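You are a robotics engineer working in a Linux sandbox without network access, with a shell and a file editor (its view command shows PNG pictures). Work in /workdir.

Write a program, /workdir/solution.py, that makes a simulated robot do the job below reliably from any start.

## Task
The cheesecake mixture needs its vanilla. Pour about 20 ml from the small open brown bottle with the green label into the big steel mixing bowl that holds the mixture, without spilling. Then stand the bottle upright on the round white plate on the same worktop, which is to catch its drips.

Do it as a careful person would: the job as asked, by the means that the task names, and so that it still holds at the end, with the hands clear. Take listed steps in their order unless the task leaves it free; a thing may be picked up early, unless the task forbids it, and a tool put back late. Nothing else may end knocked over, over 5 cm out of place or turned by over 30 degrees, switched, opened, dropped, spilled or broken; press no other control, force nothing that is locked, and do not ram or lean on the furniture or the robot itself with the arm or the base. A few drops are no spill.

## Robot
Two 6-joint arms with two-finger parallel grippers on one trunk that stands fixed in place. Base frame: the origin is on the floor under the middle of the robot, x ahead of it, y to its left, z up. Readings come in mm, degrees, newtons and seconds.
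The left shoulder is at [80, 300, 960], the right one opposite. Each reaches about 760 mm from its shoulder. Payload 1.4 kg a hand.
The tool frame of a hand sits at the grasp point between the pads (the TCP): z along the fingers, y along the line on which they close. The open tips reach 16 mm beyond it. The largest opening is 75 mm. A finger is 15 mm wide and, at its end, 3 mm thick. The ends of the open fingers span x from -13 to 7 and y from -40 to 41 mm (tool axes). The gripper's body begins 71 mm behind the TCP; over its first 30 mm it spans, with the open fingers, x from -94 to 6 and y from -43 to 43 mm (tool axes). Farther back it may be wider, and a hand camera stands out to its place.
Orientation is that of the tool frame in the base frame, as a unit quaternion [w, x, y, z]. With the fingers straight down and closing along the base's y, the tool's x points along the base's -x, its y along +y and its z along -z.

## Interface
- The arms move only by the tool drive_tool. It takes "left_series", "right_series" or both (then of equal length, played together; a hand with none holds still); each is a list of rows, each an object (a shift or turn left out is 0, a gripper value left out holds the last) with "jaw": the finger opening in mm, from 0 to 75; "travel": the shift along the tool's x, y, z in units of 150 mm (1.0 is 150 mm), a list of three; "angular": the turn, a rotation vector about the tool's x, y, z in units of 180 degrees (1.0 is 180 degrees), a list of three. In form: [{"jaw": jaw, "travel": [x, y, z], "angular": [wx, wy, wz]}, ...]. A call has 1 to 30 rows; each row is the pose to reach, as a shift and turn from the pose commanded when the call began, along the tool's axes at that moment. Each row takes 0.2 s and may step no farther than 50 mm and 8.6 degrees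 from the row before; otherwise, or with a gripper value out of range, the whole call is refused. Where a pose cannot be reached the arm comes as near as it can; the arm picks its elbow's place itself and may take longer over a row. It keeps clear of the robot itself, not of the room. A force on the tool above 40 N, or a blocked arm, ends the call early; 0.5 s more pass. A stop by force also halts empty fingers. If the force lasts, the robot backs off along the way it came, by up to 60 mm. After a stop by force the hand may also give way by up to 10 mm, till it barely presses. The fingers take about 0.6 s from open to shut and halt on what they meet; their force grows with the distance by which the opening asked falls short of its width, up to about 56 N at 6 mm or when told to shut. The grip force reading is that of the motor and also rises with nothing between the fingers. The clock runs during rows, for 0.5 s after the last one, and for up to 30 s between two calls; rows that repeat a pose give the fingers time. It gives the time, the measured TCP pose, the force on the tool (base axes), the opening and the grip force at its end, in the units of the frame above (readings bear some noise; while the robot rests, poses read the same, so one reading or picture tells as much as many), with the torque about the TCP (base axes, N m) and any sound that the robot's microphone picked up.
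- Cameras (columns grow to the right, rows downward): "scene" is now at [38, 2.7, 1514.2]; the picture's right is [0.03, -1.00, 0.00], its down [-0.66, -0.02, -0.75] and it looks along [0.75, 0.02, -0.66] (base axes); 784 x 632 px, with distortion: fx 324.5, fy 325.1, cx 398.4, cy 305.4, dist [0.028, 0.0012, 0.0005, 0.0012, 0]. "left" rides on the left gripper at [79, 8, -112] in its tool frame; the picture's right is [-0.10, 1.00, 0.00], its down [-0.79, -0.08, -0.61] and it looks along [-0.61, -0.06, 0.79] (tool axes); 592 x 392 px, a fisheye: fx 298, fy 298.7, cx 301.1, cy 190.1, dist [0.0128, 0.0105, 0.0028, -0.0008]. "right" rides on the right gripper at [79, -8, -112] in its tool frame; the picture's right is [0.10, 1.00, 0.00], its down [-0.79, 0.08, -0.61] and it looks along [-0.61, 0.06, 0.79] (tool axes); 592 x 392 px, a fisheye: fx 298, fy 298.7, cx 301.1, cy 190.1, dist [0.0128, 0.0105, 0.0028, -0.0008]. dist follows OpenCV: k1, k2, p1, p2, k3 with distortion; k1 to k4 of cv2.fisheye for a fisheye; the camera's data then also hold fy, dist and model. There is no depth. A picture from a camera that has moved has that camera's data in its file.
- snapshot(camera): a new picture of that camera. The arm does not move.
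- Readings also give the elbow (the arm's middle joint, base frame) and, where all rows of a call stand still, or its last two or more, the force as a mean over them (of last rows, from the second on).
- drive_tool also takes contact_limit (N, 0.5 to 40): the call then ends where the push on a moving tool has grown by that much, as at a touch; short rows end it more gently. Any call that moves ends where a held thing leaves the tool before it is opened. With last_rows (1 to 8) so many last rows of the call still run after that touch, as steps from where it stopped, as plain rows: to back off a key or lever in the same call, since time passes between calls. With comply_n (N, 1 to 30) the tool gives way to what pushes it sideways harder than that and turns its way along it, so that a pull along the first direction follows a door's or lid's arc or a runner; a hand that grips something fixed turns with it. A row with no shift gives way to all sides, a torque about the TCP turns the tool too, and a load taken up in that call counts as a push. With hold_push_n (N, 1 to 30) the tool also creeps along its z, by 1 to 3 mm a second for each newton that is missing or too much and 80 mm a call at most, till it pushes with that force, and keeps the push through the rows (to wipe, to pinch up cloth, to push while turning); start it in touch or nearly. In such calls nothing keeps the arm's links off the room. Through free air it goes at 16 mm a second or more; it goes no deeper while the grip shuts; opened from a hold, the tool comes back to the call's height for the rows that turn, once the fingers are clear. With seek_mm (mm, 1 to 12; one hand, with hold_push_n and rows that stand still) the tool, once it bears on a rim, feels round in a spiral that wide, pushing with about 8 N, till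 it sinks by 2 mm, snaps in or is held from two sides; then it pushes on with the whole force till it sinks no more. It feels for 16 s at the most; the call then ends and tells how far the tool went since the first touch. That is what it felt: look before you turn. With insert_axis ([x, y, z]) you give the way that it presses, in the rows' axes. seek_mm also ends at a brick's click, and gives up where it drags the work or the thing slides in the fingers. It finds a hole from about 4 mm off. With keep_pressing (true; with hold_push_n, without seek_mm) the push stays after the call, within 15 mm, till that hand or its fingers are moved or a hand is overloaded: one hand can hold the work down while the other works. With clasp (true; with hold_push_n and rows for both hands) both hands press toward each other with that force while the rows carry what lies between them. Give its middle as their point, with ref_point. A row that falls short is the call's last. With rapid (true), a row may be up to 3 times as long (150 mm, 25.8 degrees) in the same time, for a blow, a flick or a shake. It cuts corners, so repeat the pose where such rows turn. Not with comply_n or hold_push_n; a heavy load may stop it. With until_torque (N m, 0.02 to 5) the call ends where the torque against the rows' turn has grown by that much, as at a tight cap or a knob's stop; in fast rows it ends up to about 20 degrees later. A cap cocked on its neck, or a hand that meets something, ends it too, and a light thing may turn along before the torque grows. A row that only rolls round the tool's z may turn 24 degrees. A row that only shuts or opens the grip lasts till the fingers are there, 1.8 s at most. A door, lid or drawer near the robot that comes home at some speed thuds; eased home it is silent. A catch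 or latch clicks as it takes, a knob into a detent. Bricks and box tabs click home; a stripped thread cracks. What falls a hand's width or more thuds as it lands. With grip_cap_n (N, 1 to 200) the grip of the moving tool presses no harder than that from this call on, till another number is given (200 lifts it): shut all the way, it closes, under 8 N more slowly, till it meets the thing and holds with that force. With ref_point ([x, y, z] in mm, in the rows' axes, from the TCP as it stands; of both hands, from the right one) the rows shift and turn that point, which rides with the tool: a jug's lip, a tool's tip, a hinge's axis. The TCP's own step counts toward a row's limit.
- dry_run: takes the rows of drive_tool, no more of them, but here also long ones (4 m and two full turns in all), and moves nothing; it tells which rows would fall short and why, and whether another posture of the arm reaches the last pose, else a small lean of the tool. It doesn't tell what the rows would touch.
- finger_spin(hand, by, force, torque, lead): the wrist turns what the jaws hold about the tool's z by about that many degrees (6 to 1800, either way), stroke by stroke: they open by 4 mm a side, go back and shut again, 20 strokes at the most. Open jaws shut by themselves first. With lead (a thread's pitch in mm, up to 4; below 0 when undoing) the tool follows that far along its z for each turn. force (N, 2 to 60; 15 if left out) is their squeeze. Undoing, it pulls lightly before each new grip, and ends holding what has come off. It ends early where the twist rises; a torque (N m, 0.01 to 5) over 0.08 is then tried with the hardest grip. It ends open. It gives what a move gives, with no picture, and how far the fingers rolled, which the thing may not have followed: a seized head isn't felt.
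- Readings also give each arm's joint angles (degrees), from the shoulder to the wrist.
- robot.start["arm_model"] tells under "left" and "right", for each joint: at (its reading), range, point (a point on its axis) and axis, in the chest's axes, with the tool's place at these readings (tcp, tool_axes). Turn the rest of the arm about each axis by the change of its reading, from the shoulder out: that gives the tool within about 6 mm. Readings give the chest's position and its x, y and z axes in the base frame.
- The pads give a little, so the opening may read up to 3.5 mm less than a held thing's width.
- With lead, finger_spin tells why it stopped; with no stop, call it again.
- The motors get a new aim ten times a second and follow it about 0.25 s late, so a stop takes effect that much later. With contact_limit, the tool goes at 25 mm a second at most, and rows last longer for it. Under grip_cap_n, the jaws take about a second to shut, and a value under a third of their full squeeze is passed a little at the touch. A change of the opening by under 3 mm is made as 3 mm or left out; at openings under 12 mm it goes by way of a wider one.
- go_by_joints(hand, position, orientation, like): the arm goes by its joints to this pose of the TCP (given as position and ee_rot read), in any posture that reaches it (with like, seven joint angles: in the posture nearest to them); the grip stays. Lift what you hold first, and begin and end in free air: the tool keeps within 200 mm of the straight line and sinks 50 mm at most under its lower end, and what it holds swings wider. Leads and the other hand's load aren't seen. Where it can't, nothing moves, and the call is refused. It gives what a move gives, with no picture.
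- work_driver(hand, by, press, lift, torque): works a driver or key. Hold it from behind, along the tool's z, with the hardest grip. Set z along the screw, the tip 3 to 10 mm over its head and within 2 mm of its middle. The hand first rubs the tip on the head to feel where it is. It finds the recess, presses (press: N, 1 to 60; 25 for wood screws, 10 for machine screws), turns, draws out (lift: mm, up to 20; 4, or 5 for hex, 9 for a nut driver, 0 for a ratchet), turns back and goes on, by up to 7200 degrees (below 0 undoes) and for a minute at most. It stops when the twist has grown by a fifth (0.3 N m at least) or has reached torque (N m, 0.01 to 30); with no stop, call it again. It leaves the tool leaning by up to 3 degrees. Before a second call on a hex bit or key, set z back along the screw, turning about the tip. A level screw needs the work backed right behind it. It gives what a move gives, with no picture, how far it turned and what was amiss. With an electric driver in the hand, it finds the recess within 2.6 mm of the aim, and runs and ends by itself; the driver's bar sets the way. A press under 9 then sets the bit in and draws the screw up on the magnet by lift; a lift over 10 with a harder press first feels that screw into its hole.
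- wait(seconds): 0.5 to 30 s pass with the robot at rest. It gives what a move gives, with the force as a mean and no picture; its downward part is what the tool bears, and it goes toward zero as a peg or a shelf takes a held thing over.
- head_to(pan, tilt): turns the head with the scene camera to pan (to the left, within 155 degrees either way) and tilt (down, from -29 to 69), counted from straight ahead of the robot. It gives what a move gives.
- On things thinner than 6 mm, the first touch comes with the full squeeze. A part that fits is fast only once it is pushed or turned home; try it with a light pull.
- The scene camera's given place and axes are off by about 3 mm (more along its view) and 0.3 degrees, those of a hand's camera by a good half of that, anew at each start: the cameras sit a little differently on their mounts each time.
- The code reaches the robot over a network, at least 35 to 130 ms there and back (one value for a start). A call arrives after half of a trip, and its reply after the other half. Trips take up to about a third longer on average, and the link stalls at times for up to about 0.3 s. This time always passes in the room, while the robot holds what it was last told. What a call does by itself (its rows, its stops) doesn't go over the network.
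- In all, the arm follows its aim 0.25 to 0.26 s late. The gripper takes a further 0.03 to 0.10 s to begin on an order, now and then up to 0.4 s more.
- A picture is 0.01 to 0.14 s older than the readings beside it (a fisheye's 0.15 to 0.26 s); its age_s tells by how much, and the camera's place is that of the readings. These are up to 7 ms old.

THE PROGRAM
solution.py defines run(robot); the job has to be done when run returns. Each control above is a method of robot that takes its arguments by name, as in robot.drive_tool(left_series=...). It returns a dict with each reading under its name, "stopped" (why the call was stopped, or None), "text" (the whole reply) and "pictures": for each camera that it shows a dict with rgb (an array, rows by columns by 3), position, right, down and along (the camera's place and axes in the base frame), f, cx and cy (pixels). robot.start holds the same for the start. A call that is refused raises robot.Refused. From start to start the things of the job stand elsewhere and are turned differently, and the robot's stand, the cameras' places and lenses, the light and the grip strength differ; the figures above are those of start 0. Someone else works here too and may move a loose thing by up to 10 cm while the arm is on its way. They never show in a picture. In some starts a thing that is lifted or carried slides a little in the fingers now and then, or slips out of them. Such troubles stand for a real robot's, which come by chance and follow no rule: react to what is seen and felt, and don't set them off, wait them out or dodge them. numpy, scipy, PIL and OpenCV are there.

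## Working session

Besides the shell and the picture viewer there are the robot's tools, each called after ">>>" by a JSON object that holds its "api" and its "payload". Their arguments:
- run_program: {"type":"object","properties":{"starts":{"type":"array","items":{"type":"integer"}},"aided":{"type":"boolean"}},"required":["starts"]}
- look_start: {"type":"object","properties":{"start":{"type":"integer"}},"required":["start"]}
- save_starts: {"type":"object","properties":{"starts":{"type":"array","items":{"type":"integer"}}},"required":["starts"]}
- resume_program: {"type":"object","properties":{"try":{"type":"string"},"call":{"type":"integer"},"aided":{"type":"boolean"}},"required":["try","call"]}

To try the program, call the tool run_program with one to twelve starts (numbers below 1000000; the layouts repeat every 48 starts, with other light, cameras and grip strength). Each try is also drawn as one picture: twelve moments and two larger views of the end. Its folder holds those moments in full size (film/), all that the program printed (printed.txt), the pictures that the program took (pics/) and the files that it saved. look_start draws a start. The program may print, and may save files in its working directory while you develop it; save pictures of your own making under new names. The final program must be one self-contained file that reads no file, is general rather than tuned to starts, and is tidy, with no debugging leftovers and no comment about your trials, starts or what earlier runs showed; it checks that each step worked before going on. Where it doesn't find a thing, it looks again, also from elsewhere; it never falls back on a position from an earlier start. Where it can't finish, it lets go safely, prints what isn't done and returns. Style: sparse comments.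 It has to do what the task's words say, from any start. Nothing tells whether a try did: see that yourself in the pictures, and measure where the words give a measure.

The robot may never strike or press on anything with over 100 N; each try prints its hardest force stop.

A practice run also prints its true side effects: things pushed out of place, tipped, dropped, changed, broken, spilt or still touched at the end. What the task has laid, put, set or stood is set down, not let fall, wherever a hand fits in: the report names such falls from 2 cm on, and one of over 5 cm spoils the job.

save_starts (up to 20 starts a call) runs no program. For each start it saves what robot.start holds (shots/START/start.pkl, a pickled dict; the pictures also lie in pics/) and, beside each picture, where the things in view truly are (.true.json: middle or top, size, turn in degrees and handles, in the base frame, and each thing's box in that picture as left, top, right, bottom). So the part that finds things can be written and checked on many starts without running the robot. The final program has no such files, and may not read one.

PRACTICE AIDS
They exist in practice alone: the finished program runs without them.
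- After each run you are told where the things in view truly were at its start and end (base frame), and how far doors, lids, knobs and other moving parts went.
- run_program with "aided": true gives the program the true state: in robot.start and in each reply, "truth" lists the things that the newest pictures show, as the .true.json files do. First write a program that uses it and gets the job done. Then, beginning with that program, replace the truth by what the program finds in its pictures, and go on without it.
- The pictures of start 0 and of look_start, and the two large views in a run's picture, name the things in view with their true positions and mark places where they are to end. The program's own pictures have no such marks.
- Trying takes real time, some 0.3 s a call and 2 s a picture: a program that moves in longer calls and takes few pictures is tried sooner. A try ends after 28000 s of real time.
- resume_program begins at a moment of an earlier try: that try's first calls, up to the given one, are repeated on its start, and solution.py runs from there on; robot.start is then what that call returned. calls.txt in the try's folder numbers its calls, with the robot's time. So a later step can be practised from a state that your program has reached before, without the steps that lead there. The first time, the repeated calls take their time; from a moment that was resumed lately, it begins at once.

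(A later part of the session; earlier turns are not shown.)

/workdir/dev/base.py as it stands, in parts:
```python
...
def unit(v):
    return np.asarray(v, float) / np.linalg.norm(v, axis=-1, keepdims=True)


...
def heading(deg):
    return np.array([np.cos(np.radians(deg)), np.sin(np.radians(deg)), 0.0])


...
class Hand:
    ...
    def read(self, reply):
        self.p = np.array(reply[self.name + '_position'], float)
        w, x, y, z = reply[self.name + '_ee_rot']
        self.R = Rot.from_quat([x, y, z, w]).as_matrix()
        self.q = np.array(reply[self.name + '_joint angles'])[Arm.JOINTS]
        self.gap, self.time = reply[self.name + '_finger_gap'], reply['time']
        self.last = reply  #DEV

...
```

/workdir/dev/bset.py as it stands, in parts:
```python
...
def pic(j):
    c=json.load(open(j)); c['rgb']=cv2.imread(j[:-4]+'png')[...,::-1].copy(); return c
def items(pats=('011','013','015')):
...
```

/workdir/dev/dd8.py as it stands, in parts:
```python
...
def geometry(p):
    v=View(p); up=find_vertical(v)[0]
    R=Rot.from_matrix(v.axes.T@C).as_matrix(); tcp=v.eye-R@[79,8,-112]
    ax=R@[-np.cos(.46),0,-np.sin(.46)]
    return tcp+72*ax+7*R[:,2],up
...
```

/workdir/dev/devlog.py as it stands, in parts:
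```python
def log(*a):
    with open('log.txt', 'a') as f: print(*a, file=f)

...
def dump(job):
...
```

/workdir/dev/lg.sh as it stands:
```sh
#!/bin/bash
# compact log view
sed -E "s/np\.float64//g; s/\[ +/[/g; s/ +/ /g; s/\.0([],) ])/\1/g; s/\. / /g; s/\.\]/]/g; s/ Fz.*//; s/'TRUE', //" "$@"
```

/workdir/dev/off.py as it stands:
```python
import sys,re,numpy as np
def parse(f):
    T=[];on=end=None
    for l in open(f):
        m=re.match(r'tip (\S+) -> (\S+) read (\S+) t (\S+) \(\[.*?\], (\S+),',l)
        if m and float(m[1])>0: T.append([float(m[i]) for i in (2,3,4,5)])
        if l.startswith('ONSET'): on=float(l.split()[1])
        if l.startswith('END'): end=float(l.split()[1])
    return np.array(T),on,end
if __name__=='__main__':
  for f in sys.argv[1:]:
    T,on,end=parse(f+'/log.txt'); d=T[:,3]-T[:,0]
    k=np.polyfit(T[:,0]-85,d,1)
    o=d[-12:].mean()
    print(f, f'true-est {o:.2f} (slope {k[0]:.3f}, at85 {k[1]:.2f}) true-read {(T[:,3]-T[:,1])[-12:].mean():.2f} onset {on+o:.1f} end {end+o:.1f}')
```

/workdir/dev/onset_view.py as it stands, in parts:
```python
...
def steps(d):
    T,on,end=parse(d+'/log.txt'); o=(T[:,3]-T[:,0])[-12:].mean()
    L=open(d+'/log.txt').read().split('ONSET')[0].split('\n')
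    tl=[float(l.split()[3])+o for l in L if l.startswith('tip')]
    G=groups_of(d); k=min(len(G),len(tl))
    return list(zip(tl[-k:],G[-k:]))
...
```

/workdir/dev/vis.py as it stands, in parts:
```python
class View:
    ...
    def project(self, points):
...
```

```bash
cd /workdir; grep dumped runs/021_*/log.txt | cut -c1-140; cat > dev/cap.py <<'E'
import sys; sys.path.insert(0,'/workdir/dev')
from off import *
REM={'011':{2:47,3:40,9:52,12:41,20:44,43:55},'013':{1:49,2:41,9:47,12:31,20:37,43:56},'017':{1:58,2:36,3:40,5:25,9:46,12:30,20:39,43:67,56:61},
'020':{1:45,2:42,3:33,9:41,12:36,20:40,43:52,56:52}}
FILL={1:78,2:66,3:64,8:73,9:71,12:60,20:62.5,43:79,56:78,5:0}
rows=[]
for r,d in REM.items():
    for s,rem in d.items():
        f=f'/workdir/runs/{r}_start{s}/log.txt'
        T,on,end=parse(f); o=(T[:,3]-T[:,0])[-12:].mean()
        m=re.search(r'dumped \(\[.*?\], ([\d.]+)',open(f).read()); da=float(m[1]) if m else 109
        res=np.interp(da,[105,109,113,120,130],[6,4,2.5,.7,0])
        end=end or T[-1,0]
        rows.append((end+o,rem+res,(on or 0)+o,FILL[s],r,s,da))
A=np.array([r[:2] for r in rows]); k=np.polyfit(A[:,0]-88,A[:,1],2); print(k)
for e,rem,on,f,r,s,da in sorted(rows): print(f'{r} s{s:<3} end {e:.1f} rem {rem:.1f} dev {rem-np.polyval(k,e-88):+.1f} | onset {on:.1f} fill {f} dev {f-np.polyval(k,on-88):+.1f} dose {f-rem:.1f} dump {da}')
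E
python3 dev/cap.py
```

```text
runs/021_start1/log.txt:dumped ([643.0, -70.0, 1184.0], 127, 1123.0) ('TRUE', ([643.0, -70.0, 1184.0], 127, [1123.0, 1245.0])) [ 608.  -62. 
runs/021_start12/log.txt:dumped ([631.0, -20.0, 1196.0], 136, 1134.0) ('TRUE', ([631.0, -20.0, 1196.0], 136, [1134.0, 1258.0])) [ 639.  -31.
runs/021_start2/log.txt:dumped ([565.0, -58.0, 1212.0], 139, 1148.0) ('TRUE', ([565.0, -58.0, 1212.0], 139, [1148.0, 1277.0])) [ 593.  -65. 
runs/021_start3/log.txt:dumped ([554.0, -86.0, 1196.0], 137, 1133.0) ('TRUE', ([554.0, -86.0, 1196.0], 137, [1133.0, 1260.0])) [ 566.  -91. 
runs/021_start43/log.txt:dumped ([613.0, -63.0, 1195.0], 136, 1133.0) ('TRUE', ([613.0, -63.0, 1195.0], 136, [1133.0, 1257.0])) [ 600.  -60.
runs/021_start9/log.txt:dumped ([593.0, -63.0, 1201.0], 139, 1136.0) ('TRUE', ([593.0, -63.0, 1201.0], 139, [1136.0, 1266.0])) [ 599.  -72. 
[ 4.07220298e-02 -4.68884350e+00  5.22471290e+01]
017 s43  end 84.5 rem 69.9 dev +0.5 | onset 81.3 fill 79 dev -6.6 dose 9.1 dump 112.0
017 s1   end 85.4 rem 64.0 dev -0.9 | onset 82.0 fill 78 dev -4.0 dose 14.0 dump 105.0
017 s56  end 85.8 rem 63.9 dev +1.3 | onset 82.6 fill 78 dev -0.7 dose 14.1 dump 112.0
011 s43  end 86.3 rem 57.9 dev -2.3 | onset 82.6 fill 79 dev +0.4 dose 21.1 dump 112.0
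013 s43  end 86.9 rem 58.5 dev +1.0 | onset 82.9 fill 79 dev +1.6 dose 20.5 dump 113.0
013 s1   end 87.2 rem 55.0 dev -0.9 | onset 83.1 fill 78 dev +1.6 dose 23.0 dump 105.0
011 s9   end 87.6 rem 54.5 dev +0.2 | onset 84.3 fill 71 dev +0.8 dose 16.5 dump 113.0
020 s56  end 87.6 rem 54.9 dev +0.6 | onset 82.9 fill 78 dev +0.6 dose 23.1 dump 112.0
020 s43  end 87.8 rem 54.9 dev +1.6 | onset 83.2 fill 79 dev +3.3 dose 24.1 dump 112.0
020 s1   end 88.1 rem 51.0 dev -0.8 | onset 83.5 fill 78 dev +3.9 dose 27.0 dump 105.0
017 s9   end 88.2 rem 48.5 dev -2.6 | onset 83.6 fill 71 dev -2.8 dose 22.5 dump 113.0
011 s2   end 88.5 rem 50.6 dev +0.8 | onset 85.0 fill 66 dev -0.6 dose 15.4 dump 110.0
011 s20  end 89.0 rem 47.2 dev -0.4 | onset 85.6 fill 62.5 dev -1.3 dose 15.2 dump 111.0
013 s9   end 89.1 rem 49.5 dev +2.3 | onset 84.4 fill 71 dev +1.2 dose 21.5 dump 113.0
020 s2   end 89.5 rem 46.0 dev +0.8 | onset 84.8 fill 66 dev -1.9 dose 20.0 dump 109.0
013 s2   end 89.6 rem 44.6 dev -0.4 | onset 84.5 fill 66 dev -3.0 dose 21.4 dump 110.0
017 s3   end 89.8 rem 44.0 dev +0.1 | onset 85.2 fill 64 dev -1.7 dose 20.0 dump 109.0
011 s12  end 89.8 rem 44.2 dev +0.4 | onset 86.2 fill 60 dev -1.0 dose 15.8 dump 111.0
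011 s3   end 90.0 rem 44.0 dev +1.1 | onset 86.8 fill 64 dev +6.2 dose 20.0 dump 109.0
020 s9   end 90.1 rem 43.5 dev +0.8 | onset 85.3 fill 71 dev +5.6 dose 27.5 dump 113.0
017 s20  end 90.1 rem 42.2 dev -0.4 | onset 85.3 fill 62.5 dev -2.6 dose 20.2 dump 111.0
020 s20  end 90.2 rem 43.2 dev +1.1 | onset 85.4 fill 62.5 dev -2.4 dose 19.2 dump 111.0
013 s20  end 90.2 rem 40.6 dev -1.5 | onset 85.2 fill 62.5 dev -3.2 dose 21.9 dump 110.0
020 s3   end 90.6 rem 37.0 dev -3.2 | onset 85.7 fill 64 dev +0.5 dose 27.0 dump 109.0
017 s2   end 90.8 rem 39.6 dev +0.1 | onset 85.3 fill 66 dev +0.6 dose 26.4 dump 110.0
020 s12  end 91.4 rem 39.2 dev +2.3 | onset 86.3 fill 60 dev -0.4 dose 20.8 dump 111.0
013 s12  end 91.8 rem 34.2 dev -0.8 | onset 86.2 fill 60 dev -1.0 dose 25.8 dump 111.0
017 s12  end 91.9 rem 33.2 dev -1.5 | onset 86.1 fill 60 dev -1.3 dose 26.8 dump 111.0
017 s5   end 93.3 rem 29.0 dev +0.7 | onset 87.3 fill 0 dev -55.7 dose -29.0 dump 109.0
```

```bash
cd /workdir && cat dev/onset_view.py; cat dev/dd8.py; ls runs/020_start9/pics | head -3; ls runs/020_start9/pics | wc -l; sed -n 100,112p runs/020_start9/calls.txt | cut -c1-150
```

```text
import sys,glob,json,numpy as np,cv2
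sys.path.insert(0,'/workdir/dev')
from off import parse
def groups_of(d):
    js=[j for j in sorted(glob.glob(d+'/pics/*_left.json')) if not j.endswith('true.json')]
    n=[int(j.split('/')[-1][:3]) for j in js]
    groups=[[js[0]]]
    for a,b,j in zip(n,n[1:],js[1:]):
        if b==a+1: groups[-1].append(j)
        else: groups.append([j])
    return [g for g in groups if len(g)>=4]
def steps(d):
    T,on,end=parse(d+'/log.txt'); o=(T[:,3]-T[:,0])[-12:].mean()
    L=open(d+'/log.txt').read().split('ONSET')[0].split('\n')
    tl=[float(l.split()[3])+o for l in L if l.startswith('tip')]
    G=groups_of(d); k=min(len(G),len(tl))
    return list(zip(tl[-k:],G[-k:]))
if __name__=='__main__':
  rows=[]
  for d in sys.argv[1:]:
    row=[]
    for t,g in steps(d)[-6:]:
        F=np.array([cv2.imread(j[:-4]+'png') for j in g[-5:]],np.float32); 
        m=np.median(F,0); lit=((m>40)&(m<210)).all(-1); gn=F[:,lit].sum(1)/m[lit].sum(0); F=np.minimum(F/gn[:,None,None],250/gn.max(0))
        m=np.median(F,0); dv=np.abs(F-m).max(0).mean(-1)
        im=np.ascontiguousarray(np.clip(dv*5,0,255)[170:370,400:592,None].repeat(3,2).astype(np.uint8))
        cv2.putText(im,f'{d[-11:]} {t:.1f}',(3,14),0,0.45,(0,255,255),1); row.append(im)
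    rows.append(np.hstack(row))
  cv2.imwrite('/workdir/dev/z.png',np.vstack(rows))
import sys,re,pickle; sys.path.insert(0,'/workdir/dev')
from onset_view import steps
from bset import pic
exec(open('/workdir/dev/base.py').read()+open('/workdir/dev/vis.py').read())
C=np.array([[-0.10,1.0,0],[-0.79,-0.08,-0.61],[-0.61,-0.06,0.79]])
def geometry(p):
    v=View(p); up=find_vertical(v)[0]
    R=Rot.from_matrix(v.axes.T@C).as_matrix(); tcp=v.eye-R@[79,8,-112]
    ax=R@[-np.cos(.46),0,-np.sin(.46)]
    return tcp+72*ax+7*R[:,2],up
def peaks_of(pictures, lip, up, toward, edge=0.15):
    frames = np.array([p['rgb'] for p in pictures], np.float32)
    typical = np.median(frames, 0)
    lit = ((typical > 40) & (typical < 210)).all(-1)
    gains = frames[:, lit].sum(1) / typical[lit].sum(0)
    frames = np.minimum(frames / gains[:, None, None], 250 / gains.max(0)).mean(-1)
    corners = View(pictures[0]).project(lip + np.array([[-70, -32], [-200, -45], [-200, 50], [-70, 32]]) @ [up, toward])
    band = cv2.fillConvexPoly(np.zeros(lit.shape, np.uint8), corners.astype(np.int32), 1)
    away = cv2.dilate(band, np.ones((301, 141), np.uint8)) > cv2.dilate(band, np.ones((61, 61), np.uint8))
    fall = unit(corners[1] + corners[2] - corners[0] - corners[3])
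    y, x = np.mgrid[-7:8, -7:8]
    along, across = x * fall[0] + y * fall[1], y * fall[0] - x * fall[1]
    thin, wide = (np.exp(-0.5 * (along / 2.2) ** 2 - 0.5 * (across / width) ** 2) for width in (0.9, 3.0))
    streaks = np.array([cv2.filter2D(frame, -1, thin / thin.sum() - wide / wide.sum()) for frame in frames])
    typical = np.median(streaks, 0)
    excess = np.abs(streaks - typical) - edge * (cv2.dilate(typical, None) - cv2.erode(typical, None))
    peaks = np.array([e == cv2.dilate(e, np.ones((5, 5), np.uint8)) for e in excess])
    return [[np.sort(e[p & m])[::-1][:40] for e,p in zip(excess,peaks)] for m in (band > 0, away)]
if __name__=='__main__':
  for d in sys.argv[1:]:
    print(d)
    for t,g in steps(d)[-12:]:
        P=[pic(j) for j in g]; I,O=peaks_of(P,*geometry(P[-1]),heading(110))
        al=lambda X,a,b:np.sort(np.concatenate(X))[::-1][a:b].mean()
        print(f'{t:.2f}',' '.join(f'{x[:3].mean():4.1f}' for x in I),'|',f'{al(I[1:],2,12):.1f} {al(I[1:],10,30):.1f} out {al(O[1:],2,12):.1f} {al(O[1:],30,60):.1f}')
000_left.json
000_left.png
000_right.json
474
100 48.8 s snapshot
101 48.9 s snapshot
102 49.1 s snapshot
103 49.2 s snapshot
104 50.3 s drive_tool
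105 50.5 s snapshot
106 50.6 s snapshot
107 50.8 s snapshot
108 50.9 s snapshot
109 51.0 s snapshot
110 51.2 s snapshot
111 51.3 s snapshot
112 51.5 s snapshot
```

```bash
cd /workdir && python3 dev/dd8.py runs/020_start9 runs/020_start1 runs/020_start43 runs/020_start3; sed -i 's/steps(d)\[-6:\]/steps(d)[-7:]/; s/g\[-5:\]/g/' dev/onset_view.py; python3 dev/onset_view.py runs/020_start9 runs/020_start1 runs/020_start43 runs/020_start3
```

```text
runs/020_start9
81.59  7.8  5.5  4.0  4.0  3.1  3.3  3.9  4.2  3.9  4.1  4.7 | 5.0 3.7 out 6.1 2.9
82.06  9.2  5.6  6.3  7.3  5.4  4.1  4.6  6.6  7.0  7.3  7.4 | 7.6 5.7 out 5.9 3.3
82.94  9.3  4.4  3.3  3.3  3.1  3.4  2.7  2.8  3.2  5.7  4.7 | 4.4 3.0 out 5.6 3.2
82.94  6.2  6.3  5.7  4.6  5.0  3.4  5.8  4.4  5.2  6.2  6.9 | 6.2 4.8 out 5.0 3.0
83.37 15.4  4.4  3.7  2.8  2.8  3.6  2.1  2.1  2.3  3.5  3.5 | 3.9 2.6 out 4.5 2.5
83.95  2.3  3.7 11.7  7.5  7.5  6.8 14.4  8.1  7.7  9.8 15.5 | 12.6 7.8 out 6.0 2.4
84.13  8.0  4.7  4.4  3.6  3.6  5.0  4.7  5.1  4.3  4.9  6.7 | 5.4 4.1 out 8.3 3.5
84.70  4.4  3.9  3.5  3.1  2.7  2.6  3.0  6.2  6.3  5.8  6.1 | 5.8 3.2 out 3.4 2.1
84.91  9.5 13.7  9.0  7.4 10.3  2.7  3.9  4.2  5.4  5.1  5.4 | 9.7 5.6 out 4.4 2.7
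85.61 14.0 14.5 19.2 25.6 15.7 14.7 12.0  4.1 12.9 10.3 13.2 | 18.5 11.4 out 5.0 2.3
85.73 10.4 11.0  9.1 13.0  3.7 12.9  7.9  8.0 10.8  4.0  4.0 | 12.6 6.6 out 4.5 2.5
86.15 17.2 11.2 13.2 14.1 11.1 13.7  7.2 13.2  5.5 20.5  8.6 | 13.7 10.6 out 4.6 2.9
runs/020_start1
79.36  7.3  7.6  6.3  4.1  3.6  4.6  5.4  4.7  5.3  4.6  6.7 | 6.2 4.5 out 5.7 3.2
80.04  5.9  5.7  6.0  3.9  4.1  4.1  3.9  4.2  4.7  6.3  7.0 | 6.2 4.8 out 4.6 2.9
80.72  7.0  5.3  6.1  4.9  4.5  5.6  3.9  5.7  6.8  8.0  8.5 | 7.3 5.5 out 4.9 2.9
80.74  9.4  8.0  7.6  4.1  3.6  4.1  4.2  6.1  7.0  8.1 11.9 | 8.6 5.4 out 4.7 3.3
81.45 12.1  6.0 23.6  4.5  3.7  2.8  3.1  3.7  4.2  4.6  5.4 | 10.1 4.5 out 5.4 2.8
81.77  3.8  3.6  3.8  4.7  4.6  3.9  4.2  4.4  5.0  6.7  7.8 | 6.4 4.4 out 4.8 2.7
82.19 18.7  7.4  5.8  6.0  5.0  5.0  3.3  2.9  3.5  3.7  4.5  4.5  4.2 | 5.8 4.7 out 5.3 3.1
82.68 10.2  3.4  3.0  3.4 21.3 24.1  2.3  4.5  5.2  6.5  6.2 | 13.1 4.3 out 6.6 2.7
82.88 21.8 19.5 22.9 19.3  4.0  3.4  3.7  4.1  4.7  5.1  5.1 | 18.3 8.9 out 6.0 2.9
83.33 26.2 23.4 23.3  7.5  3.8  1.8  2.5  3.6  5.1  6.3  6.6 | 17.1 9.1 out 6.5 3.0
83.70 24.4 28.9 22.1 16.2 14.9 14.3  7.5 14.0 21.4 23.0 19.8 | 25.1 16.2 out 7.4 2.8
84.36 23.8 15.8 17.8 14.4 23.3 20.1  7.8 12.2 16.5 21.5 17.4 | 20.8 15.6 out 5.9 1.8
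runs/020_start43
77.88  6.1  6.4  5.5  4.8  5.3  3.7  3.0  3.8  5.4  4.8  6.3 | 6.5 3.8 out 5.8 2.5
78.59  5.9  4.1  2.8  3.0  2.3  2.6  2.7  4.0  3.7  5.0  5.3 | 4.5 3.6 out 5.7 3.1
79.38  4.8  3.9  2.9  3.5  3.1  2.8  3.0  3.8  4.1  5.8  5.9 | 4.7 3.3 out 4.9 2.8
80.10  6.2  5.2  4.3  1.7  1.8  1.9  3.3  4.7  4.7 | 4.5 3.1 out 5.9 3.1
80.98  9.4  6.3  6.1  3.3  3.8  1.5  1.9  3.0  4.7  5.3  6.0 | 6.0 4.0 out 5.4 2.8
81.53  3.8  3.5  3.9  5.9  2.5  2.6  3.0  3.3  4.3  5.2  4.9 | 4.6 3.4 out 4.6 2.7
81.78  4.6  4.4  4.1  3.4  2.6  2.6  3.2  3.2  3.6  4.8  6.2 | 4.8 3.6 out 4.5 2.8
82.31  5.7  3.9  3.2  3.5  2.2  3.1  3.3  3.0  4.4  5.0 | 3.9 3.1 out 5.5 3.1
82.60  5.0  4.4  4.6  4.1  2.5  1.9  3.4  3.6  3.5  4.2  4.3 | 4.8 3.3 out 5.4 2.9
82.88  2.9  2.8  1.8  1.6  1.7  2.4  2.5  2.7  4.4 | 2.6 2.1 out 5.4 2.5
83.50 24.7  8.8 10.1 22.9 14.1  8.3 20.8 12.5 12.3  5.6 16.7 | 17.4 10.9 out 4.8 2.6
84.00 12.7 12.3 16.7 11.9 10.6  9.9 12.5  2.7  2.5 | 12.4 9.8 out 4.3 2.7
runs/020_start3
81.98  5.4  3.9  2.5  2.1  1.9  1.8  2.1  2.6  2.6  3.1  2.7 | 3.0 2.3 out 5.2 2.2
82.54  3.9  3.1  2.5  2.4  2.0  1.9  1.9  2.4  2.2  2.6  4.0 | 3.0 2.4 out 3.5 2.2
83.08  3.8  3.8  3.8  3.3  3.1  2.4  2.2  2.1  2.5  3.3  3.3 | 3.8 2.7 out 3.6 2.2
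83.08  2.2  2.5  2.2  2.1  2.0  2.0  2.1  2.2  2.4  4.0  4.2 | 3.5 2.5 out 4.2 2.2
83.67  3.3  2.7  2.9  2.5  2.1  1.7  1.9  2.0  2.4  2.5  6.2 | 3.3 2.2 out 2.7 2.1
84.20  2.5  2.4  2.5  2.4  2.2  2.4  2.4  2.1  2.3  3.2  3.0 | 2.9 2.2 out 3.1 2.1
84.20  3.1  2.1  2.3  2.0  1.8  1.7  2.2  2.4  2.6  2.9  3.3 | 2.8 2.1 out 5.2 2.2
84.74  4.5  5.4  3.5  2.8  2.5  2.5  2.3  2.8  2.9  5.4  5.6 | 4.3 3.0 out 4.8 2.2
85.37  4.0  5.8  5.8  8.0 10.8  3.8  2.1  1.8  1.9  2.8  3.0  3.2 | 7.3 3.4 out 4.2 2.4
85.93  3.1  8.0  5.3 10.6  8.8  9.8 10.4 10.6 10.1  6.9  9.4 | 11.1 8.2 out 3.4 2.1
85.93  4.6  4.2  4.6  2.3  2.7  2.2  2.9  2.7  2.6  2.5  3.0 | 3.6 2.5 out 3.2 2.1
86.42 10.9  7.1 11.3 12.1 12.1 10.1 10.5 12.6 14.8 13.9 16.3 | 15.0 10.3 out 3.2 2.1
```

View /workdir/dev/z.png

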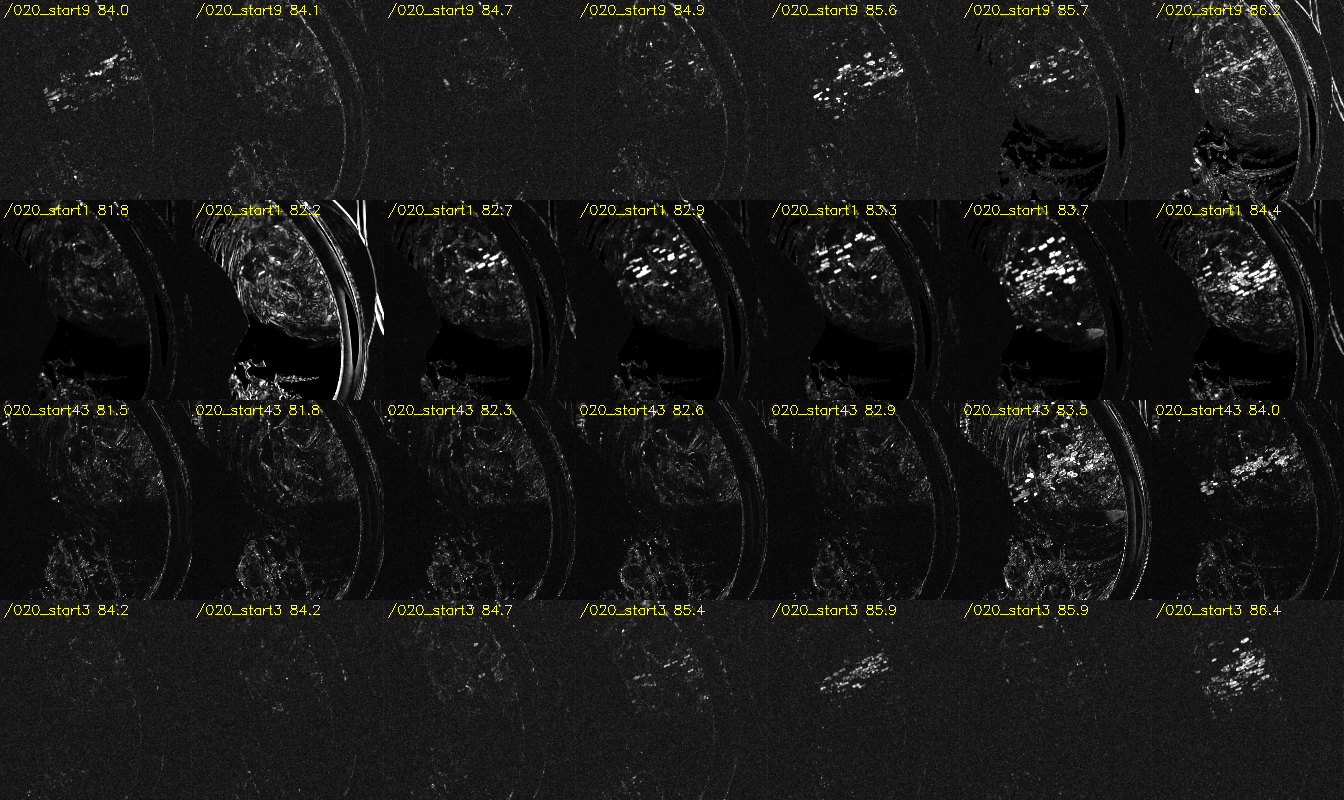

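```bash
cd /workdir && python3 - <<'E'
import sys; sys.path.insert(0,'/workdir/dev')
from onset_view import *
rows=[]
for d in ('runs/020_start43','runs/020_start3'):
    S=steps(d); row=[]
    for t,g in (S[0],S[-3]):
        im=np.mean([cv2.imread(j[:-4]+'png') for j in g[-5:]],0)
        im=(255*(im/255)**0.6).astype(np.uint8)
        cv2.putText(im,f'{t:.1f}',(3,14),0,0.45,(0,255,255),1); row.append(im)
    rows.append(np.hstack(row))
cv2.imwrite('dev/z.png',np.vstack(rows))
E
```

```text
(no output)
```

View /workdir/dev/z.png

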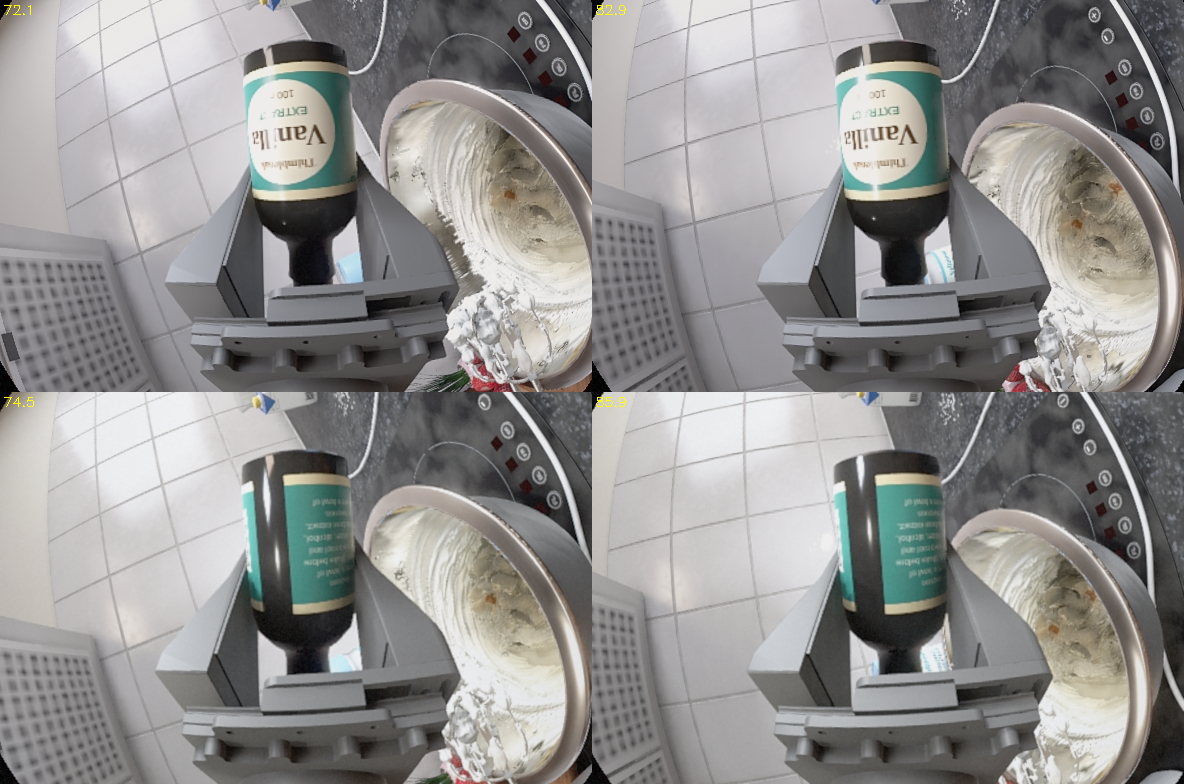

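```bash
cd /workdir && python3 - <<'E'
import sys; sys.path.insert(0,'/workdir/dev')
from onset_view import *
rows=[]
for d,k,i in (('runs/020_start3',-1,-1),('runs/020_start1',-2,1),('runs/020_start9',-3,3),('runs/020_start12',-1,4)):
    t,g=steps(d)[k]
    F=np.array([cv2.imread(j[:-4]+'png') for j in g],np.float32); m=np.median(F,0)
    lit=((m>40)&(m<210)).all(-1); gn=F[:,lit].sum(1)/m[lit].sum(0); F=F/gn[:,None,None]; m=np.median(F,0)
    c=lambda x:cv2.resize(np.clip(x,0,255).astype(np.uint8)[180:300,440:590],None,fx=2.2,fy=2.2,interpolation=cv2.INTER_NEAREST)
    rows.append(np.vstack([c(F[i]),c(128+3*(F[i]-m))]))
cv2.imwrite('dev/z.png',np.hstack(rows))
E
```

```text
(no output)
```

View /workdir/dev/z.png

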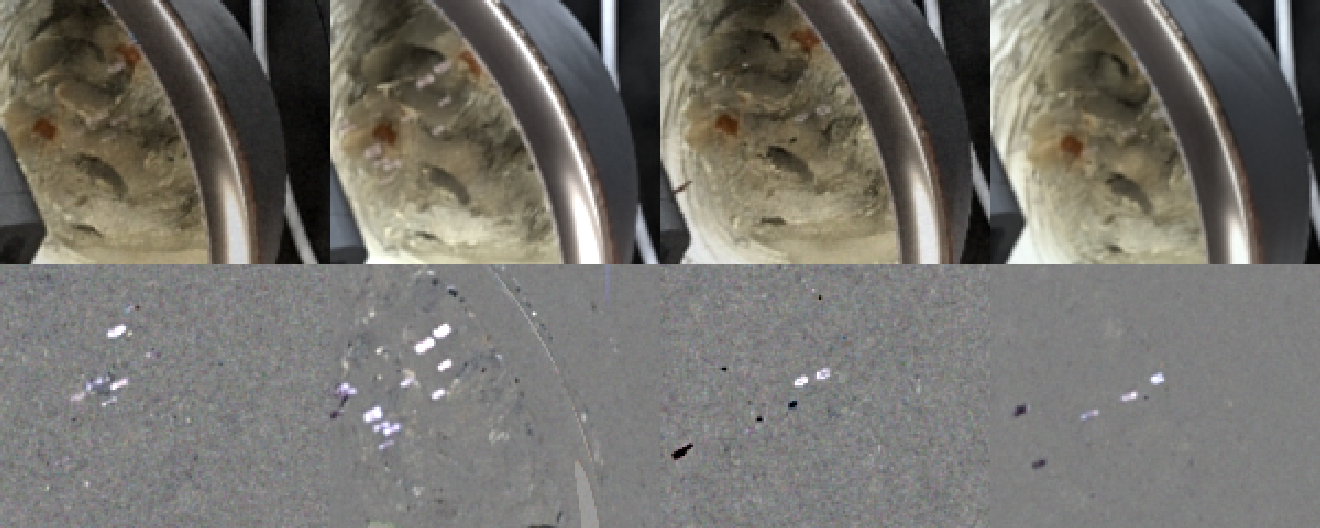

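```bash
cd /workdir && cat > dev/dd9.py <<'E'
import sys,re,pickle,os; sys.path.insert(0,'/workdir/dev')
from dd8 import *
FILL={1:78,2:66,3:64,8:73,9:71,12:60,20:62.5,43:79,56:78}
def expected(s): return 88+np.roots([0.0407,-4.689,52.25-FILL[s]-2]).min()
def load(d):
    out=[]
    for t,g in steps(d):
        P=[pic(j) for j in g]; lip,up=geometry(P[-1])
        out.append(dict(t=t,P=P,lip=lip,up=up))
    return out
if __name__=='__main__':
  from multiprocessing import Pool
  ds=sys.argv[1:]
  for d,o in zip(ds,Pool(4).map(load,ds)):
    pickle.dump(o,open('/tmp/flow_'+d.split('/')[-1]+'.pkl','wb')); print(d,len(o),round(expected(int(d.split('start')[1])),1))
E
nproc; python3 dev/dd9.py runs/020_* runs/019_*
```

```text
2
runs/020_start1 17 82.4
runs/020_start12 23 86.0
runs/020_start2 18 84.7
runs/020_start20 23 85.4
runs/020_start3 20 85.1
runs/020_start43 15 82.2
runs/020_start56 16 82.4
runs/020_start9 20 83.7
runs/019_start1 21 82.4
runs/019_start12 30 86.0
runs/019_start43 21 82.2
runs/019_start9 24 83.7
```

```bash
cd /workdir && cat > dev/dd10.py <<'E'
import sys,pickle,glob; sys.path.insert(0,'/workdir/dev')
from dd9 import *
from scipy.ndimage import median_filter
def feats(pictures, lip, up, toward):
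    frames = np.array([p['rgb'] for p in pictures], np.float32)
    typical = np.median(frames, 0)
    lit = ((typical > 40) & (typical < 210)).all(-1)
    gains = frames[:, lit].sum(1) / typical[lit].sum(0)
    frames = np.minimum(frames / gains[:, None, None], 250 / gains.max(0))
    corners = View(pictures[0]).project(lip + np.array([[-70, -32], [-200, -45], [-200, 50], [-70, 32]]) @ [up, toward])
    band = cv2.fillConvexPoly(np.zeros(lit.shape, np.uint8), corners.astype(np.int32), 1)
    fall = unit(corners[1] + corners[2] - corners[0] - corners[3])
    y, x = np.mgrid[-7:8, -7:8]
    along, across = x * fall[0] + y * fall[1], y * fall[0] - x * fall[1]
    thin, wide = (np.exp(-0.5 * (along / 2.2) ** 2 - 0.5 * (across / width) ** 2) for width in (0.9, 3.0))
    sl=np.s_[130:392,380:592]
    S=np.array([cv2.filter2D(f[sl], -1, thin / thin.sum() - wide / wide.sum()) for f in frames])
    B=np.array([cv2.filter2D(f[sl], -1, thin / thin.sum()) for f in frames])
    return S,B,band[sl]>0
def tops(E,band,k):
    out=[]
    for e in E:
        e=np.ascontiguousarray(e,np.float32)
        pk=(e==cv2.dilate(e,np.ones((5,5),np.uint8)))&band
        out.append(np.sort(e[pk])[::-1][:k].mean())
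    return np.array(out)
def med3(X): return np.median([X[:-2],X[1:-1],X[2:]],0)
def variants(S,B,band):
    L=S.mean(-1); C=(B[...,0]+B[...,2])/2-B[...,1]; C2=(S[...,0]+S[...,2])/2-S[...,1]
    ty=np.median(L,0); edge=cv2.dilate(ty,None)-cv2.erode(ty,None)
    out={}
    dL=(L-ty)[1:-1]; d3=L[1:-1]-med3(L); dC=(C-np.median(C,0))[1:-1]; dC3=C[1:-1]-med3(C)
    out['L9']=tops(np.abs(dL)-.15*edge,band,3)
    out['L3']=tops(np.abs(d3)-.1*edge,band,3)
    out['C9']=tops(dC,band,3)
    out['C3']=tops(dC3,band,3)
    out['M3']=tops(np.abs(d3)-.1*edge+3*dC3,band,3)
    out['G3']=tops(np.sqrt(np.maximum(np.abs(d3)-.1*edge,0)*np.maximum(dC,0)),band,3)
    return out
if __name__=='__main__':
  R={}
  for f in sorted(glob.glob('/tmp/flow_*.pkl')):
    name=f[10:-4]; e=expected(int(name.split('start')[1]))
    R[name]=[(st['t']-e,variants(*feats(st['P'],st['lip'],st['up'],heading(110)))) for st in pickle.load(open(f,'rb'))]
  pickle.dump(R,open('/tmp/R.pkl','wb'))
E
python3 dev/dd10.py; cat > /tmp/e.py <<'E'
import pickle,numpy as np,sys
R=pickle.load(open('/tmp/R.pkl','rb'))
for v in sys.argv[1:]:
    print('==',v)
    for n,L in R.items():
        calm=np.median(np.concatenate([x[v] for t,x in L[:4]]))
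        st=[(t,np.sort(x[v])[-2]/calm) for t,x in L]
        dry=[s for t,s in st if t<-1.0]
        print(f'{n:12s} calm {calm:4.1f} drymax {max(dry):.1f} |',' '.join(f'{t:+.1f}:{s:.1f}' for t,s in st if t>=-1.0)[:90])
E
python3 /tmp/e.py L9 L3 C9 M3 G3
```

```text
== L9
019_start1   calm  2.2 drymax 4.8 | -0.4:2.0 -0.3:2.8 +0.2:5.9 +0.6:4.0 +0.9:6.4 +1.4:7.6 +1.8:7.9 +2.1:5.8 +2.4:6.9 +3.0:6.5 
019_start12  calm  1.7 drymax 4.5 | -0.9:2.4 -0.7:2.0 -0.3:7.7 +0.2:4.3 +0.3:9.4 +0.8:8.2 +1.4:9.5 +1.9:17.5 +2.0:12.0
019_start43  calm  2.9 drymax 2.1 | -0.9:1.5 -0.5:1.6 +0.0:6.3 +0.2:7.6 +0.7:5.8 +1.2:7.2 +1.6:7.5 +2.0:5.6 +2.4:6.4
019_start9   calm  3.0 drymax 3.2 | -0.7:0.9 -0.3:2.6 +0.1:4.1 +0.6:4.8 +1.0:3.2 +1.5:2.7 +1.5:1.0 +2.0:5.7 +2.4:5.1 +2.8:4.8
020_start1   calm  4.3 drymax 2.1 | -0.9:1.4 -0.6:1.1 -0.2:1.4 +0.3:4.9 +0.5:4.5 +1.0:5.4 +1.3:5.3 +2.0:5.0
020_start12  calm  4.0 drymax 3.5 | -0.8:3.2 -0.4:4.9 +0.2:2.0 +0.4:4.2 +1.0:4.3
020_start2   calm  3.6 drymax 2.2 | -0.5:2.0 +0.1:1.4 -0.1:6.6 +0.5:4.8
020_start20  calm  2.5 drymax 5.0 | -0.4:0.6 -0.4:1.0 +0.2:3.9 +0.7:4.0
020_start3   calm  2.8 drymax 2.5 | -0.9:0.9 -0.9:0.9 -0.4:1.9 +0.2:2.9 +0.8:3.8 +0.8:1.5 +1.3:5.0
020_start43  calm  3.8 drymax 1.6 | -0.6:1.4 -0.4:1.2 +0.2:1.0 +0.4:1.2 +0.7:0.7 +1.3:5.5 +1.8:3.3
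020_start56  calm  2.6 drymax 6.5 | -0.8:0.8 -0.6:5.9 +0.0:1.1 +0.3:0.8 +0.7:7.4 +1.0:5.5
020_start9   calm  4.4 drymax 1.7 | -0.8:1.0 -0.8:1.4 -0.4:0.8 +0.2:2.7 +0.4:1.2 +1.0:1.4 +1.2:2.4 +1.9:4.4 +2.0:3.0 +2.4:3.2
== L3
019_start1   calm  1.5 drymax 2.8 | -0.4:1.5 -0.3:1.4 +0.2:8.6 +0.6:5.5 +0.9:7.9 +1.4:11.0 +1.8:11.3 +2.1:8.7 +2.4:9.8 +3.0:9.
019_start12  calm  0.9 drymax 3.3 | -0.9:2.1 -0.7:1.0 -0.3:14.9 +0.2:6.8 +0.3:18.1 +0.8:16.6 +1.4:21.8 +1.9:33.9 +2.0:18.6
019_start43  calm  1.5 drymax 1.7 | -0.9:0.6 -0.5:1.6 +0.0:12.8 +0.2:14.6 +0.7:11.7 +1.2:14.5 +1.6:14.8 +2.0:11.4 +2.4:12.4
019_start9   calm  2.2 drymax 1.5 | -0.7:1.0 -0.3:3.1 +0.1:5.5 +0.6:6.6 +1.0:4.4 +1.5:3.6 +1.5:1.0 +2.0:7.5 +2.4:5.8 +2.8:7.0
020_start1   calm  1.5 drymax 2.8 | -0.9:1.7 -0.6:1.4 -0.2:2.8 +0.3:14.6 +0.5:13.3 +1.0:16.3 +1.3:15.1 +2.0:12.8
020_start12  calm  1.2 drymax 5.8 | -0.8:10.7 -0.4:15.7 +0.2:6.8 +0.4:13.8 +1.0:14.2
020_start2   calm  1.0 drymax 3.2 | -0.5:3.5 +0.1:2.1 -0.1:20.6 +0.5:17.2
020_start20  calm  1.0 drymax 4.1 | -0.4:0.9 -0.4:0.8 +0.2:8.8 +0.7:10.1
020_start3   calm  2.1 drymax 1.5 | -0.9:1.1 -0.9:1.0 -0.4:1.1 +0.2:3.7 +0.8:5.1 +0.8:1.0 +1.3:6.5
020_start43  calm  1.8 drymax 1.6 | -0.6:1.1 -0.4:1.4 +0.2:1.0 +0.4:0.9 +0.7:1.0 +1.3:11.7 +1.8:7.3
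020_start56  calm  0.7 drymax 6.9 | -0.8:1.0 -0.6:10.6 +0.0:1.1 +0.3:1.4 +0.7:23.5 +1.0:18.7
020_start9   calm  2.7 drymax 1.7 | -0.8:1.1 -0.8:1.2 -0.4:1.0 +0.2:4.4 +0.4:1.0 +1.0:0.9 +1.2:3.1 +1.9:7.5 +2.0:4.2 +2.4:4.9
== C9
019_start1   calm  0.8 drymax 1.3 | -0.4:1.3 -0.3:1.1 +0.2:5.8 +0.6:2.9 +0.9:6.3 +1.4:6.0 +1.8:4.6 +2.1:5.5 +2.4:3.7 +3.0:5.2 
019_start12  calm  0.7 drymax 1.8 | -0.9:1.0 -0.7:1.1 -0.3:6.0 +0.2:2.7 +0.3:7.0 +0.8:8.1 +1.4:5.8 +1.9:7.7 +2.0:6.8
019_start43  calm  0.9 drymax 1.1 | -0.9:0.9 -0.5:1.0 +0.0:5.7 +0.2:5.2 +0.7:4.7 +1.2:5.0 +1.6:5.0 +2.0:4.7 +2.4:4.0
019_start9   calm  1.8 drymax 1.1 | -0.7:1.0 -0.3:1.8 +0.1:2.0 +0.6:2.1 +1.0:2.2 +1.5:1.4 +1.5:1.0 +2.0:2.1 +2.4:2.0 +2.8:2.3
020_start1   calm  0.8 drymax 1.4 | -0.9:1.3 -0.6:1.1 -0.2:1.2 +0.3:6.5 +0.5:6.1 +1.0:7.3 +1.3:8.2 +2.0:7.2
020_start12  calm  0.8 drymax 3.1 | -0.8:4.0 -0.4:5.9 +0.2:4.9 +0.4:4.3 +1.0:6.3
020_start2   calm  0.8 drymax 1.6 | -0.5:1.7 +0.1:1.5 -0.1:6.8 +0.5:8.0
020_start20  calm  0.8 drymax 2.0 | -0.4:1.1 -0.4:1.0 +0.2:3.3 +0.7:3.5
020_start3   calm  1.8 drymax 1.1 | -0.9:1.0 -0.9:1.1 -0.4:1.3 +0.2:1.6 +0.8:2.0 +0.8:1.0 +1.3:2.3
020_start43  calm  0.8 drymax 1.1 | -0.6:1.1 -0.4:1.2 +0.2:1.1 +0.4:1.1 +0.7:1.1 +1.3:4.7 +1.8:4.1
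020_start56  calm  0.7 drymax 2.0 | -0.8:1.1 -0.6:3.3 +0.0:1.1 +0.3:1.2 +0.7:6.2 +1.0:7.1
020_start9   calm  1.8 drymax 1.1 | -0.8:1.1 -0.8:1.0 -0.4:1.0 +0.2:2.3 +0.4:1.0 +1.0:1.1 +1.2:1.6 +1.9:2.1 +2.0:2.1 +2.4:2.0
== M3
019_start1   calm  2.4 drymax 2.1 | -0.4:1.2 -0.3:1.2 +0.2:11.2 +0.6:6.2 +0.9:10.1 +1.4:12.1 +1.8:10.4 +2.1:9.4 +2.4:8.3 +3.0:
019_start12  calm  2.0 drymax 1.6 | -0.9:1.2 -0.7:1.0 -0.3:11.6 +0.2:5.2 +0.3:12.7 +0.8:13.8 +1.4:17.4 +1.9:19.1 +2.0:14.1
019_start43  calm  2.8 drymax 1.2 | -0.9:1.0 -0.5:1.1 +0.0:11.0 +0.2:11.6 +0.7:9.9 +1.2:11.2 +1.6:11.4 +2.0:8.0 +2.4:9.1
019_start9   calm  6.3 drymax 1.1 | -0.7:1.0 -0.3:1.9 +0.1:3.4 +0.6:3.5 +1.0:2.6 +1.5:2.2 +1.5:0.9 +2.0:3.8 +2.4:2.9 +2.8:3.5
020_start1   calm  2.3 drymax 2.1 | -0.9:1.2 -0.6:1.1 -0.2:1.9 +0.3:15.6 +0.5:14.0 +1.0:15.1 +1.3:15.2 +2.0:12.5
020_start12  calm  2.3 drymax 3.6 | -0.8:9.3 -0.4:11.2 +0.2:8.0 +0.4:11.1 +1.0:12.0
020_start2   calm  2.0 drymax 1.7 | -0.5:2.6 +0.1:1.5 -0.1:15.5 +0.5:14.5
020_start20  calm  2.6 drymax 1.5 | -0.4:1.0 -0.4:1.0 +0.2:5.8 +0.7:6.7
020_start3   calm  6.1 drymax 1.1 | -0.9:1.1 -0.9:1.0 -0.4:1.1 +0.2:2.3 +0.8:3.2 +0.8:1.1 +1.3:3.5
020_start43  calm  2.7 drymax 1.4 | -0.6:1.0 -0.4:1.2 +0.2:1.0 +0.4:1.0 +0.7:1.1 +1.3:9.9 +1.8:7.9
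020_start56  calm  2.2 drymax 2.6 | -0.8:1.0 -0.6:4.0 +0.0:1.0 +0.3:1.3 +0.7:9.9 +1.0:10.4
020_start9   calm  6.1 drymax 1.2 | -0.8:1.0 -0.8:1.1 -0.4:1.1 +0.2:3.4 +0.4:1.0 +1.0:1.1 +1.2:2.5 +1.9:4.5 +2.0:3.3 +2.4:3.5
== G3
019_start1   calm  0.5 drymax 2.2 | -0.4:1.1 -0.3:1.3 +0.2:14.4 +0.6:7.6 +0.9:14.0 +1.4:15.7 +1.8:12.7 +2.1:11.2 +2.4:10.9 +3.
019_start12  calm  0.4 drymax 1.9 | -0.9:1.5 -0.7:1.3 -0.3:16.0 +0.2:7.4 +0.3:17.9 +0.8:19.0 +1.4:19.1 +1.9:23.3 +2.0:19.7
019_start43  calm  0.6 drymax 1.4 | -0.9:1.0 -0.5:1.2 +0.0:15.1 +0.2:15.6 +0.7:13.5 +1.2:15.0 +1.6:15.0 +2.0:11.2 +2.4:11.7
019_start9   calm  1.3 drymax 1.2 | -0.7:1.0 -0.3:2.5 +0.1:4.6 +0.6:4.5 +1.0:3.4 +1.5:3.0 +1.5:1.1 +2.0:5.1 +2.4:3.8 +2.8:4.2
020_start1   calm  0.6 drymax 1.7 | -0.9:1.4 -0.6:1.0 -0.2:1.6 +0.3:18.6 +0.5:17.0 +1.0:19.7 +1.3:17.9 +2.0:15.4
020_start12  calm  0.5 drymax 4.3 | -0.8:11.8 -0.4:13.9 +0.2:10.0 +0.4:14.0 +1.0:15.8
020_start2   calm  0.5 drymax 2.2 | -0.5:3.1 +0.1:1.9 -0.1:19.9 +0.5:18.1
020_start20  calm  0.6 drymax 1.9 | -0.4:1.0 -0.4:0.9 +0.2:7.9 +0.7:8.7
020_start3   calm  1.3 drymax 1.2 | -0.9:1.0 -0.9:1.0 -0.4:1.0 +0.2:3.2 +0.8:4.4 +0.8:1.1 +1.3:5.0
020_start43  calm  0.6 drymax 1.5 | -0.6:1.1 -0.4:1.3 +0.2:1.0 +0.4:1.0 +0.7:1.0 +1.3:10.7 +1.8:10.2
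020_start56  calm  0.4 drymax 3.9 | -0.8:1.0 -0.6:6.1 +0.0:1.1 +0.3:1.2 +0.7:12.4 +1.0:14.8
020_start9   calm  1.4 drymax 1.5 | -0.8:1.0 -0.8:1.1 -0.4:1.0 +0.2:4.3 +0.4:1.0 +1.0:1.0 +1.2:2.9 +1.9:6.7 +2.0:4.3 +2.4:4.4
```

```bash
cd /workdir && cat > /tmp/e2.py <<'E'
import pickle,numpy as np,sys
R=pickle.load(open('/tmp/R.pkl','rb'))
for n in sys.argv[1:]:
    print(n)
    for t,x in R[n][-11:]: print(f'{t:+.2f}',' '.join(f'{a:4.1f}' for a in x['G3']))
E
python3 /tmp/e2.py 020_start12 020_start56 020_start2; for s in 12 56; do dev/lg.sh runs/020_start$s/log.txt | sed '/ONSET/,$d' | grep "^tip" | tail -11| cut -d' ' -f4,8,12,14-; done; sed -i 's/steps(d)\[-7:\]/steps(d)[-8:]/;s/400:592/424:592/' dev/onset_view.py; python3 dev/onset_view.py runs/020_start12 runs/020_start56
```

```text
020_start12
-3.12  0.6  0.5  0.6  0.5  0.5  0.4  0.5  0.4  0.4
-2.62  0.4  0.4  0.4  0.4  0.4  0.4
-2.28  1.6  0.5  0.4  0.4  0.4  0.4  0.4  0.4  0.4
-1.90  0.5  0.5  0.7  0.7  0.4  0.4  0.5  0.4  0.4
-1.44  0.4  0.4  0.5  0.5
-1.21  0.5  0.6  0.5
-0.83  1.5  5.8  0.7  3.3  2.3  7.4  0.6  0.4  0.4  0.4
-0.40  4.9  6.7  3.0  4.4  0.4  4.9  3.6  9.2  3.4
+0.22  4.9  6.9  4.6
+0.43  4.1  2.3  7.2  6.8
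+0.97 10.4  6.7  7.7  6.1  3.0  3.8  6.2  2.9  3.2
020_start56
-3.29  0.5  0.4  0.5  0.4  0.5  0.4  0.3  0.4  0.5
-2.42  0.4  0.4  0.5  0.4  0.5  0.4  0.5  0.4  0.4
-2.10  1.8  2.7  0.8  1.1  0.5  0.5  0.5  0.4  0.5  0.4  0.4  0.4
-1.77  0.6  0.5  0.4  0.5  0.4  0.5  0.4  0.4  0.6
-1.22  0.6  0.4  0.4  0.5  0.5  0.4  0.4  0.5  0.5
-0.81  0.4  0.5  0.4  0.4  0.4  0.5  0.4  0.5  0.4
-0.55  1.9  2.7  2.1  4.7  0.5  0.5  0.4  0.5  0.5
+0.03  0.4  0.4  0.4  0.6  0.5  0.4  0.5  0.4  0.5
+0.28  2.9  0.4  0.4  0.5  0.4  0.4  0.5  0.4  0.5
+0.73  7.4  2.9  4.7  5.6  4.3  4.4  0.6  1.7  2.4
+1.05  6.8  4.7  6.6  2.1  5.2  5.2  6.0  4.9  5.0
020_start2
-3.19  0.7  0.6  0.5  0.4  0.5  0.5  0.4  0.4  0.7
-2.70  0.8  0.8  0.6  0.7  0.6  0.5  0.8  0.7  0.4
-2.45  1.0  0.6  0.5  0.4  0.7  0.3  0.4  0.5  0.4
-2.14  0.6  0.8  0.7  0.6  0.9  0.5  0.5  0.6  0.8
-1.67  0.7  0.3  0.5  0.4  0.5  0.5  0.4  0.5  0.6
-1.67  0.4  0.6  0.6  0.5  0.4  0.6  0.4  0.4  0.4
-1.12  0.9  0.7  0.8  0.6  1.0  0.6  0.6  0.6  1.0
-0.51  1.4  1.5  0.6  0.4  0.6  0.5  0.6  1.3  0.5  0.5  0.5
+0.10  0.4  0.4  0.9  0.9  0.3  0.4  0.6  0.5  0.5
-0.05  0.8  1.1  1.0  9.1  6.7  8.3  9.9  8.4  3.8
+0.55  0.6  3.1  9.6  7.6  6.6  8.3  7.5  0.4  0.4
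82.41 47.6 83, [8.4 37.4 57.4 10.7 91.3 89.7]
82.91 49.2 83, [8.4 37.4 57.4 10.7 91.3 90.3]
83.25 50.9 84, [8.4 37.4 57.4 10.7 91.3 90.7]
83.63 52.5 84, [8.4 37.4 57.4 10.7 91.3 91.2]
84.09 54.1 84, [8.4 37.3 57.4 10.7 91.3 91.7]
84.32 55.8 85, [8.4 37.4 57.4 10.8 91.3 92.1]
84.70 57.4 85, [8.4 37.4 57.4 10.8 91.3 92.4]
85.13 59 86, [8.3 37.4 57.4 10.7 91.3 93 ]
85.75 60.8 86, [8.4 37.3 57.4 10.7 91.3 93.5]
85.96 62.5 86, [8.4 37.3 57.4 10.7 91.3 93.9]
86.50 64.1 87, [8.5 37.3 57.4 10.7 91.3 94.5]
80.01 42.7 79, [18.6 23.9 67.3 21.3 100.7 94.7]
80.88 44.4 80, [18.7 23.9 67.4 21.3 100.8 95.7]
81.20 46.1 80, [18.5 23.9 67.4 21.3 100.7 96.2]
81.53 48 81, [18.7 23.9 67.4 21.3 100.8 96.5]
82.08 49.6 81, [18.7 23.9 67.4 21.3 100.8 97.2]
82.49 51.3 82, [18.7 23.9 67.4 21.3 100.8 97.6]
82.75 53 82, [18.7 23.8 67.5 21.2 100.8 98 ]
83.33 54.7 82, [18.7 23.8 67.5 21.2 100.8 98.6]
83.58 56.3 83, [18.7 23.8 67.5 21.2 100.8 99 ]
84.03 58.2 83, [18.8 23.6 67.7 21.2 100.8 99.5]
84.35 59.9 83, [18.7 23.7 67.7 21.2 100.8 100 ]
```

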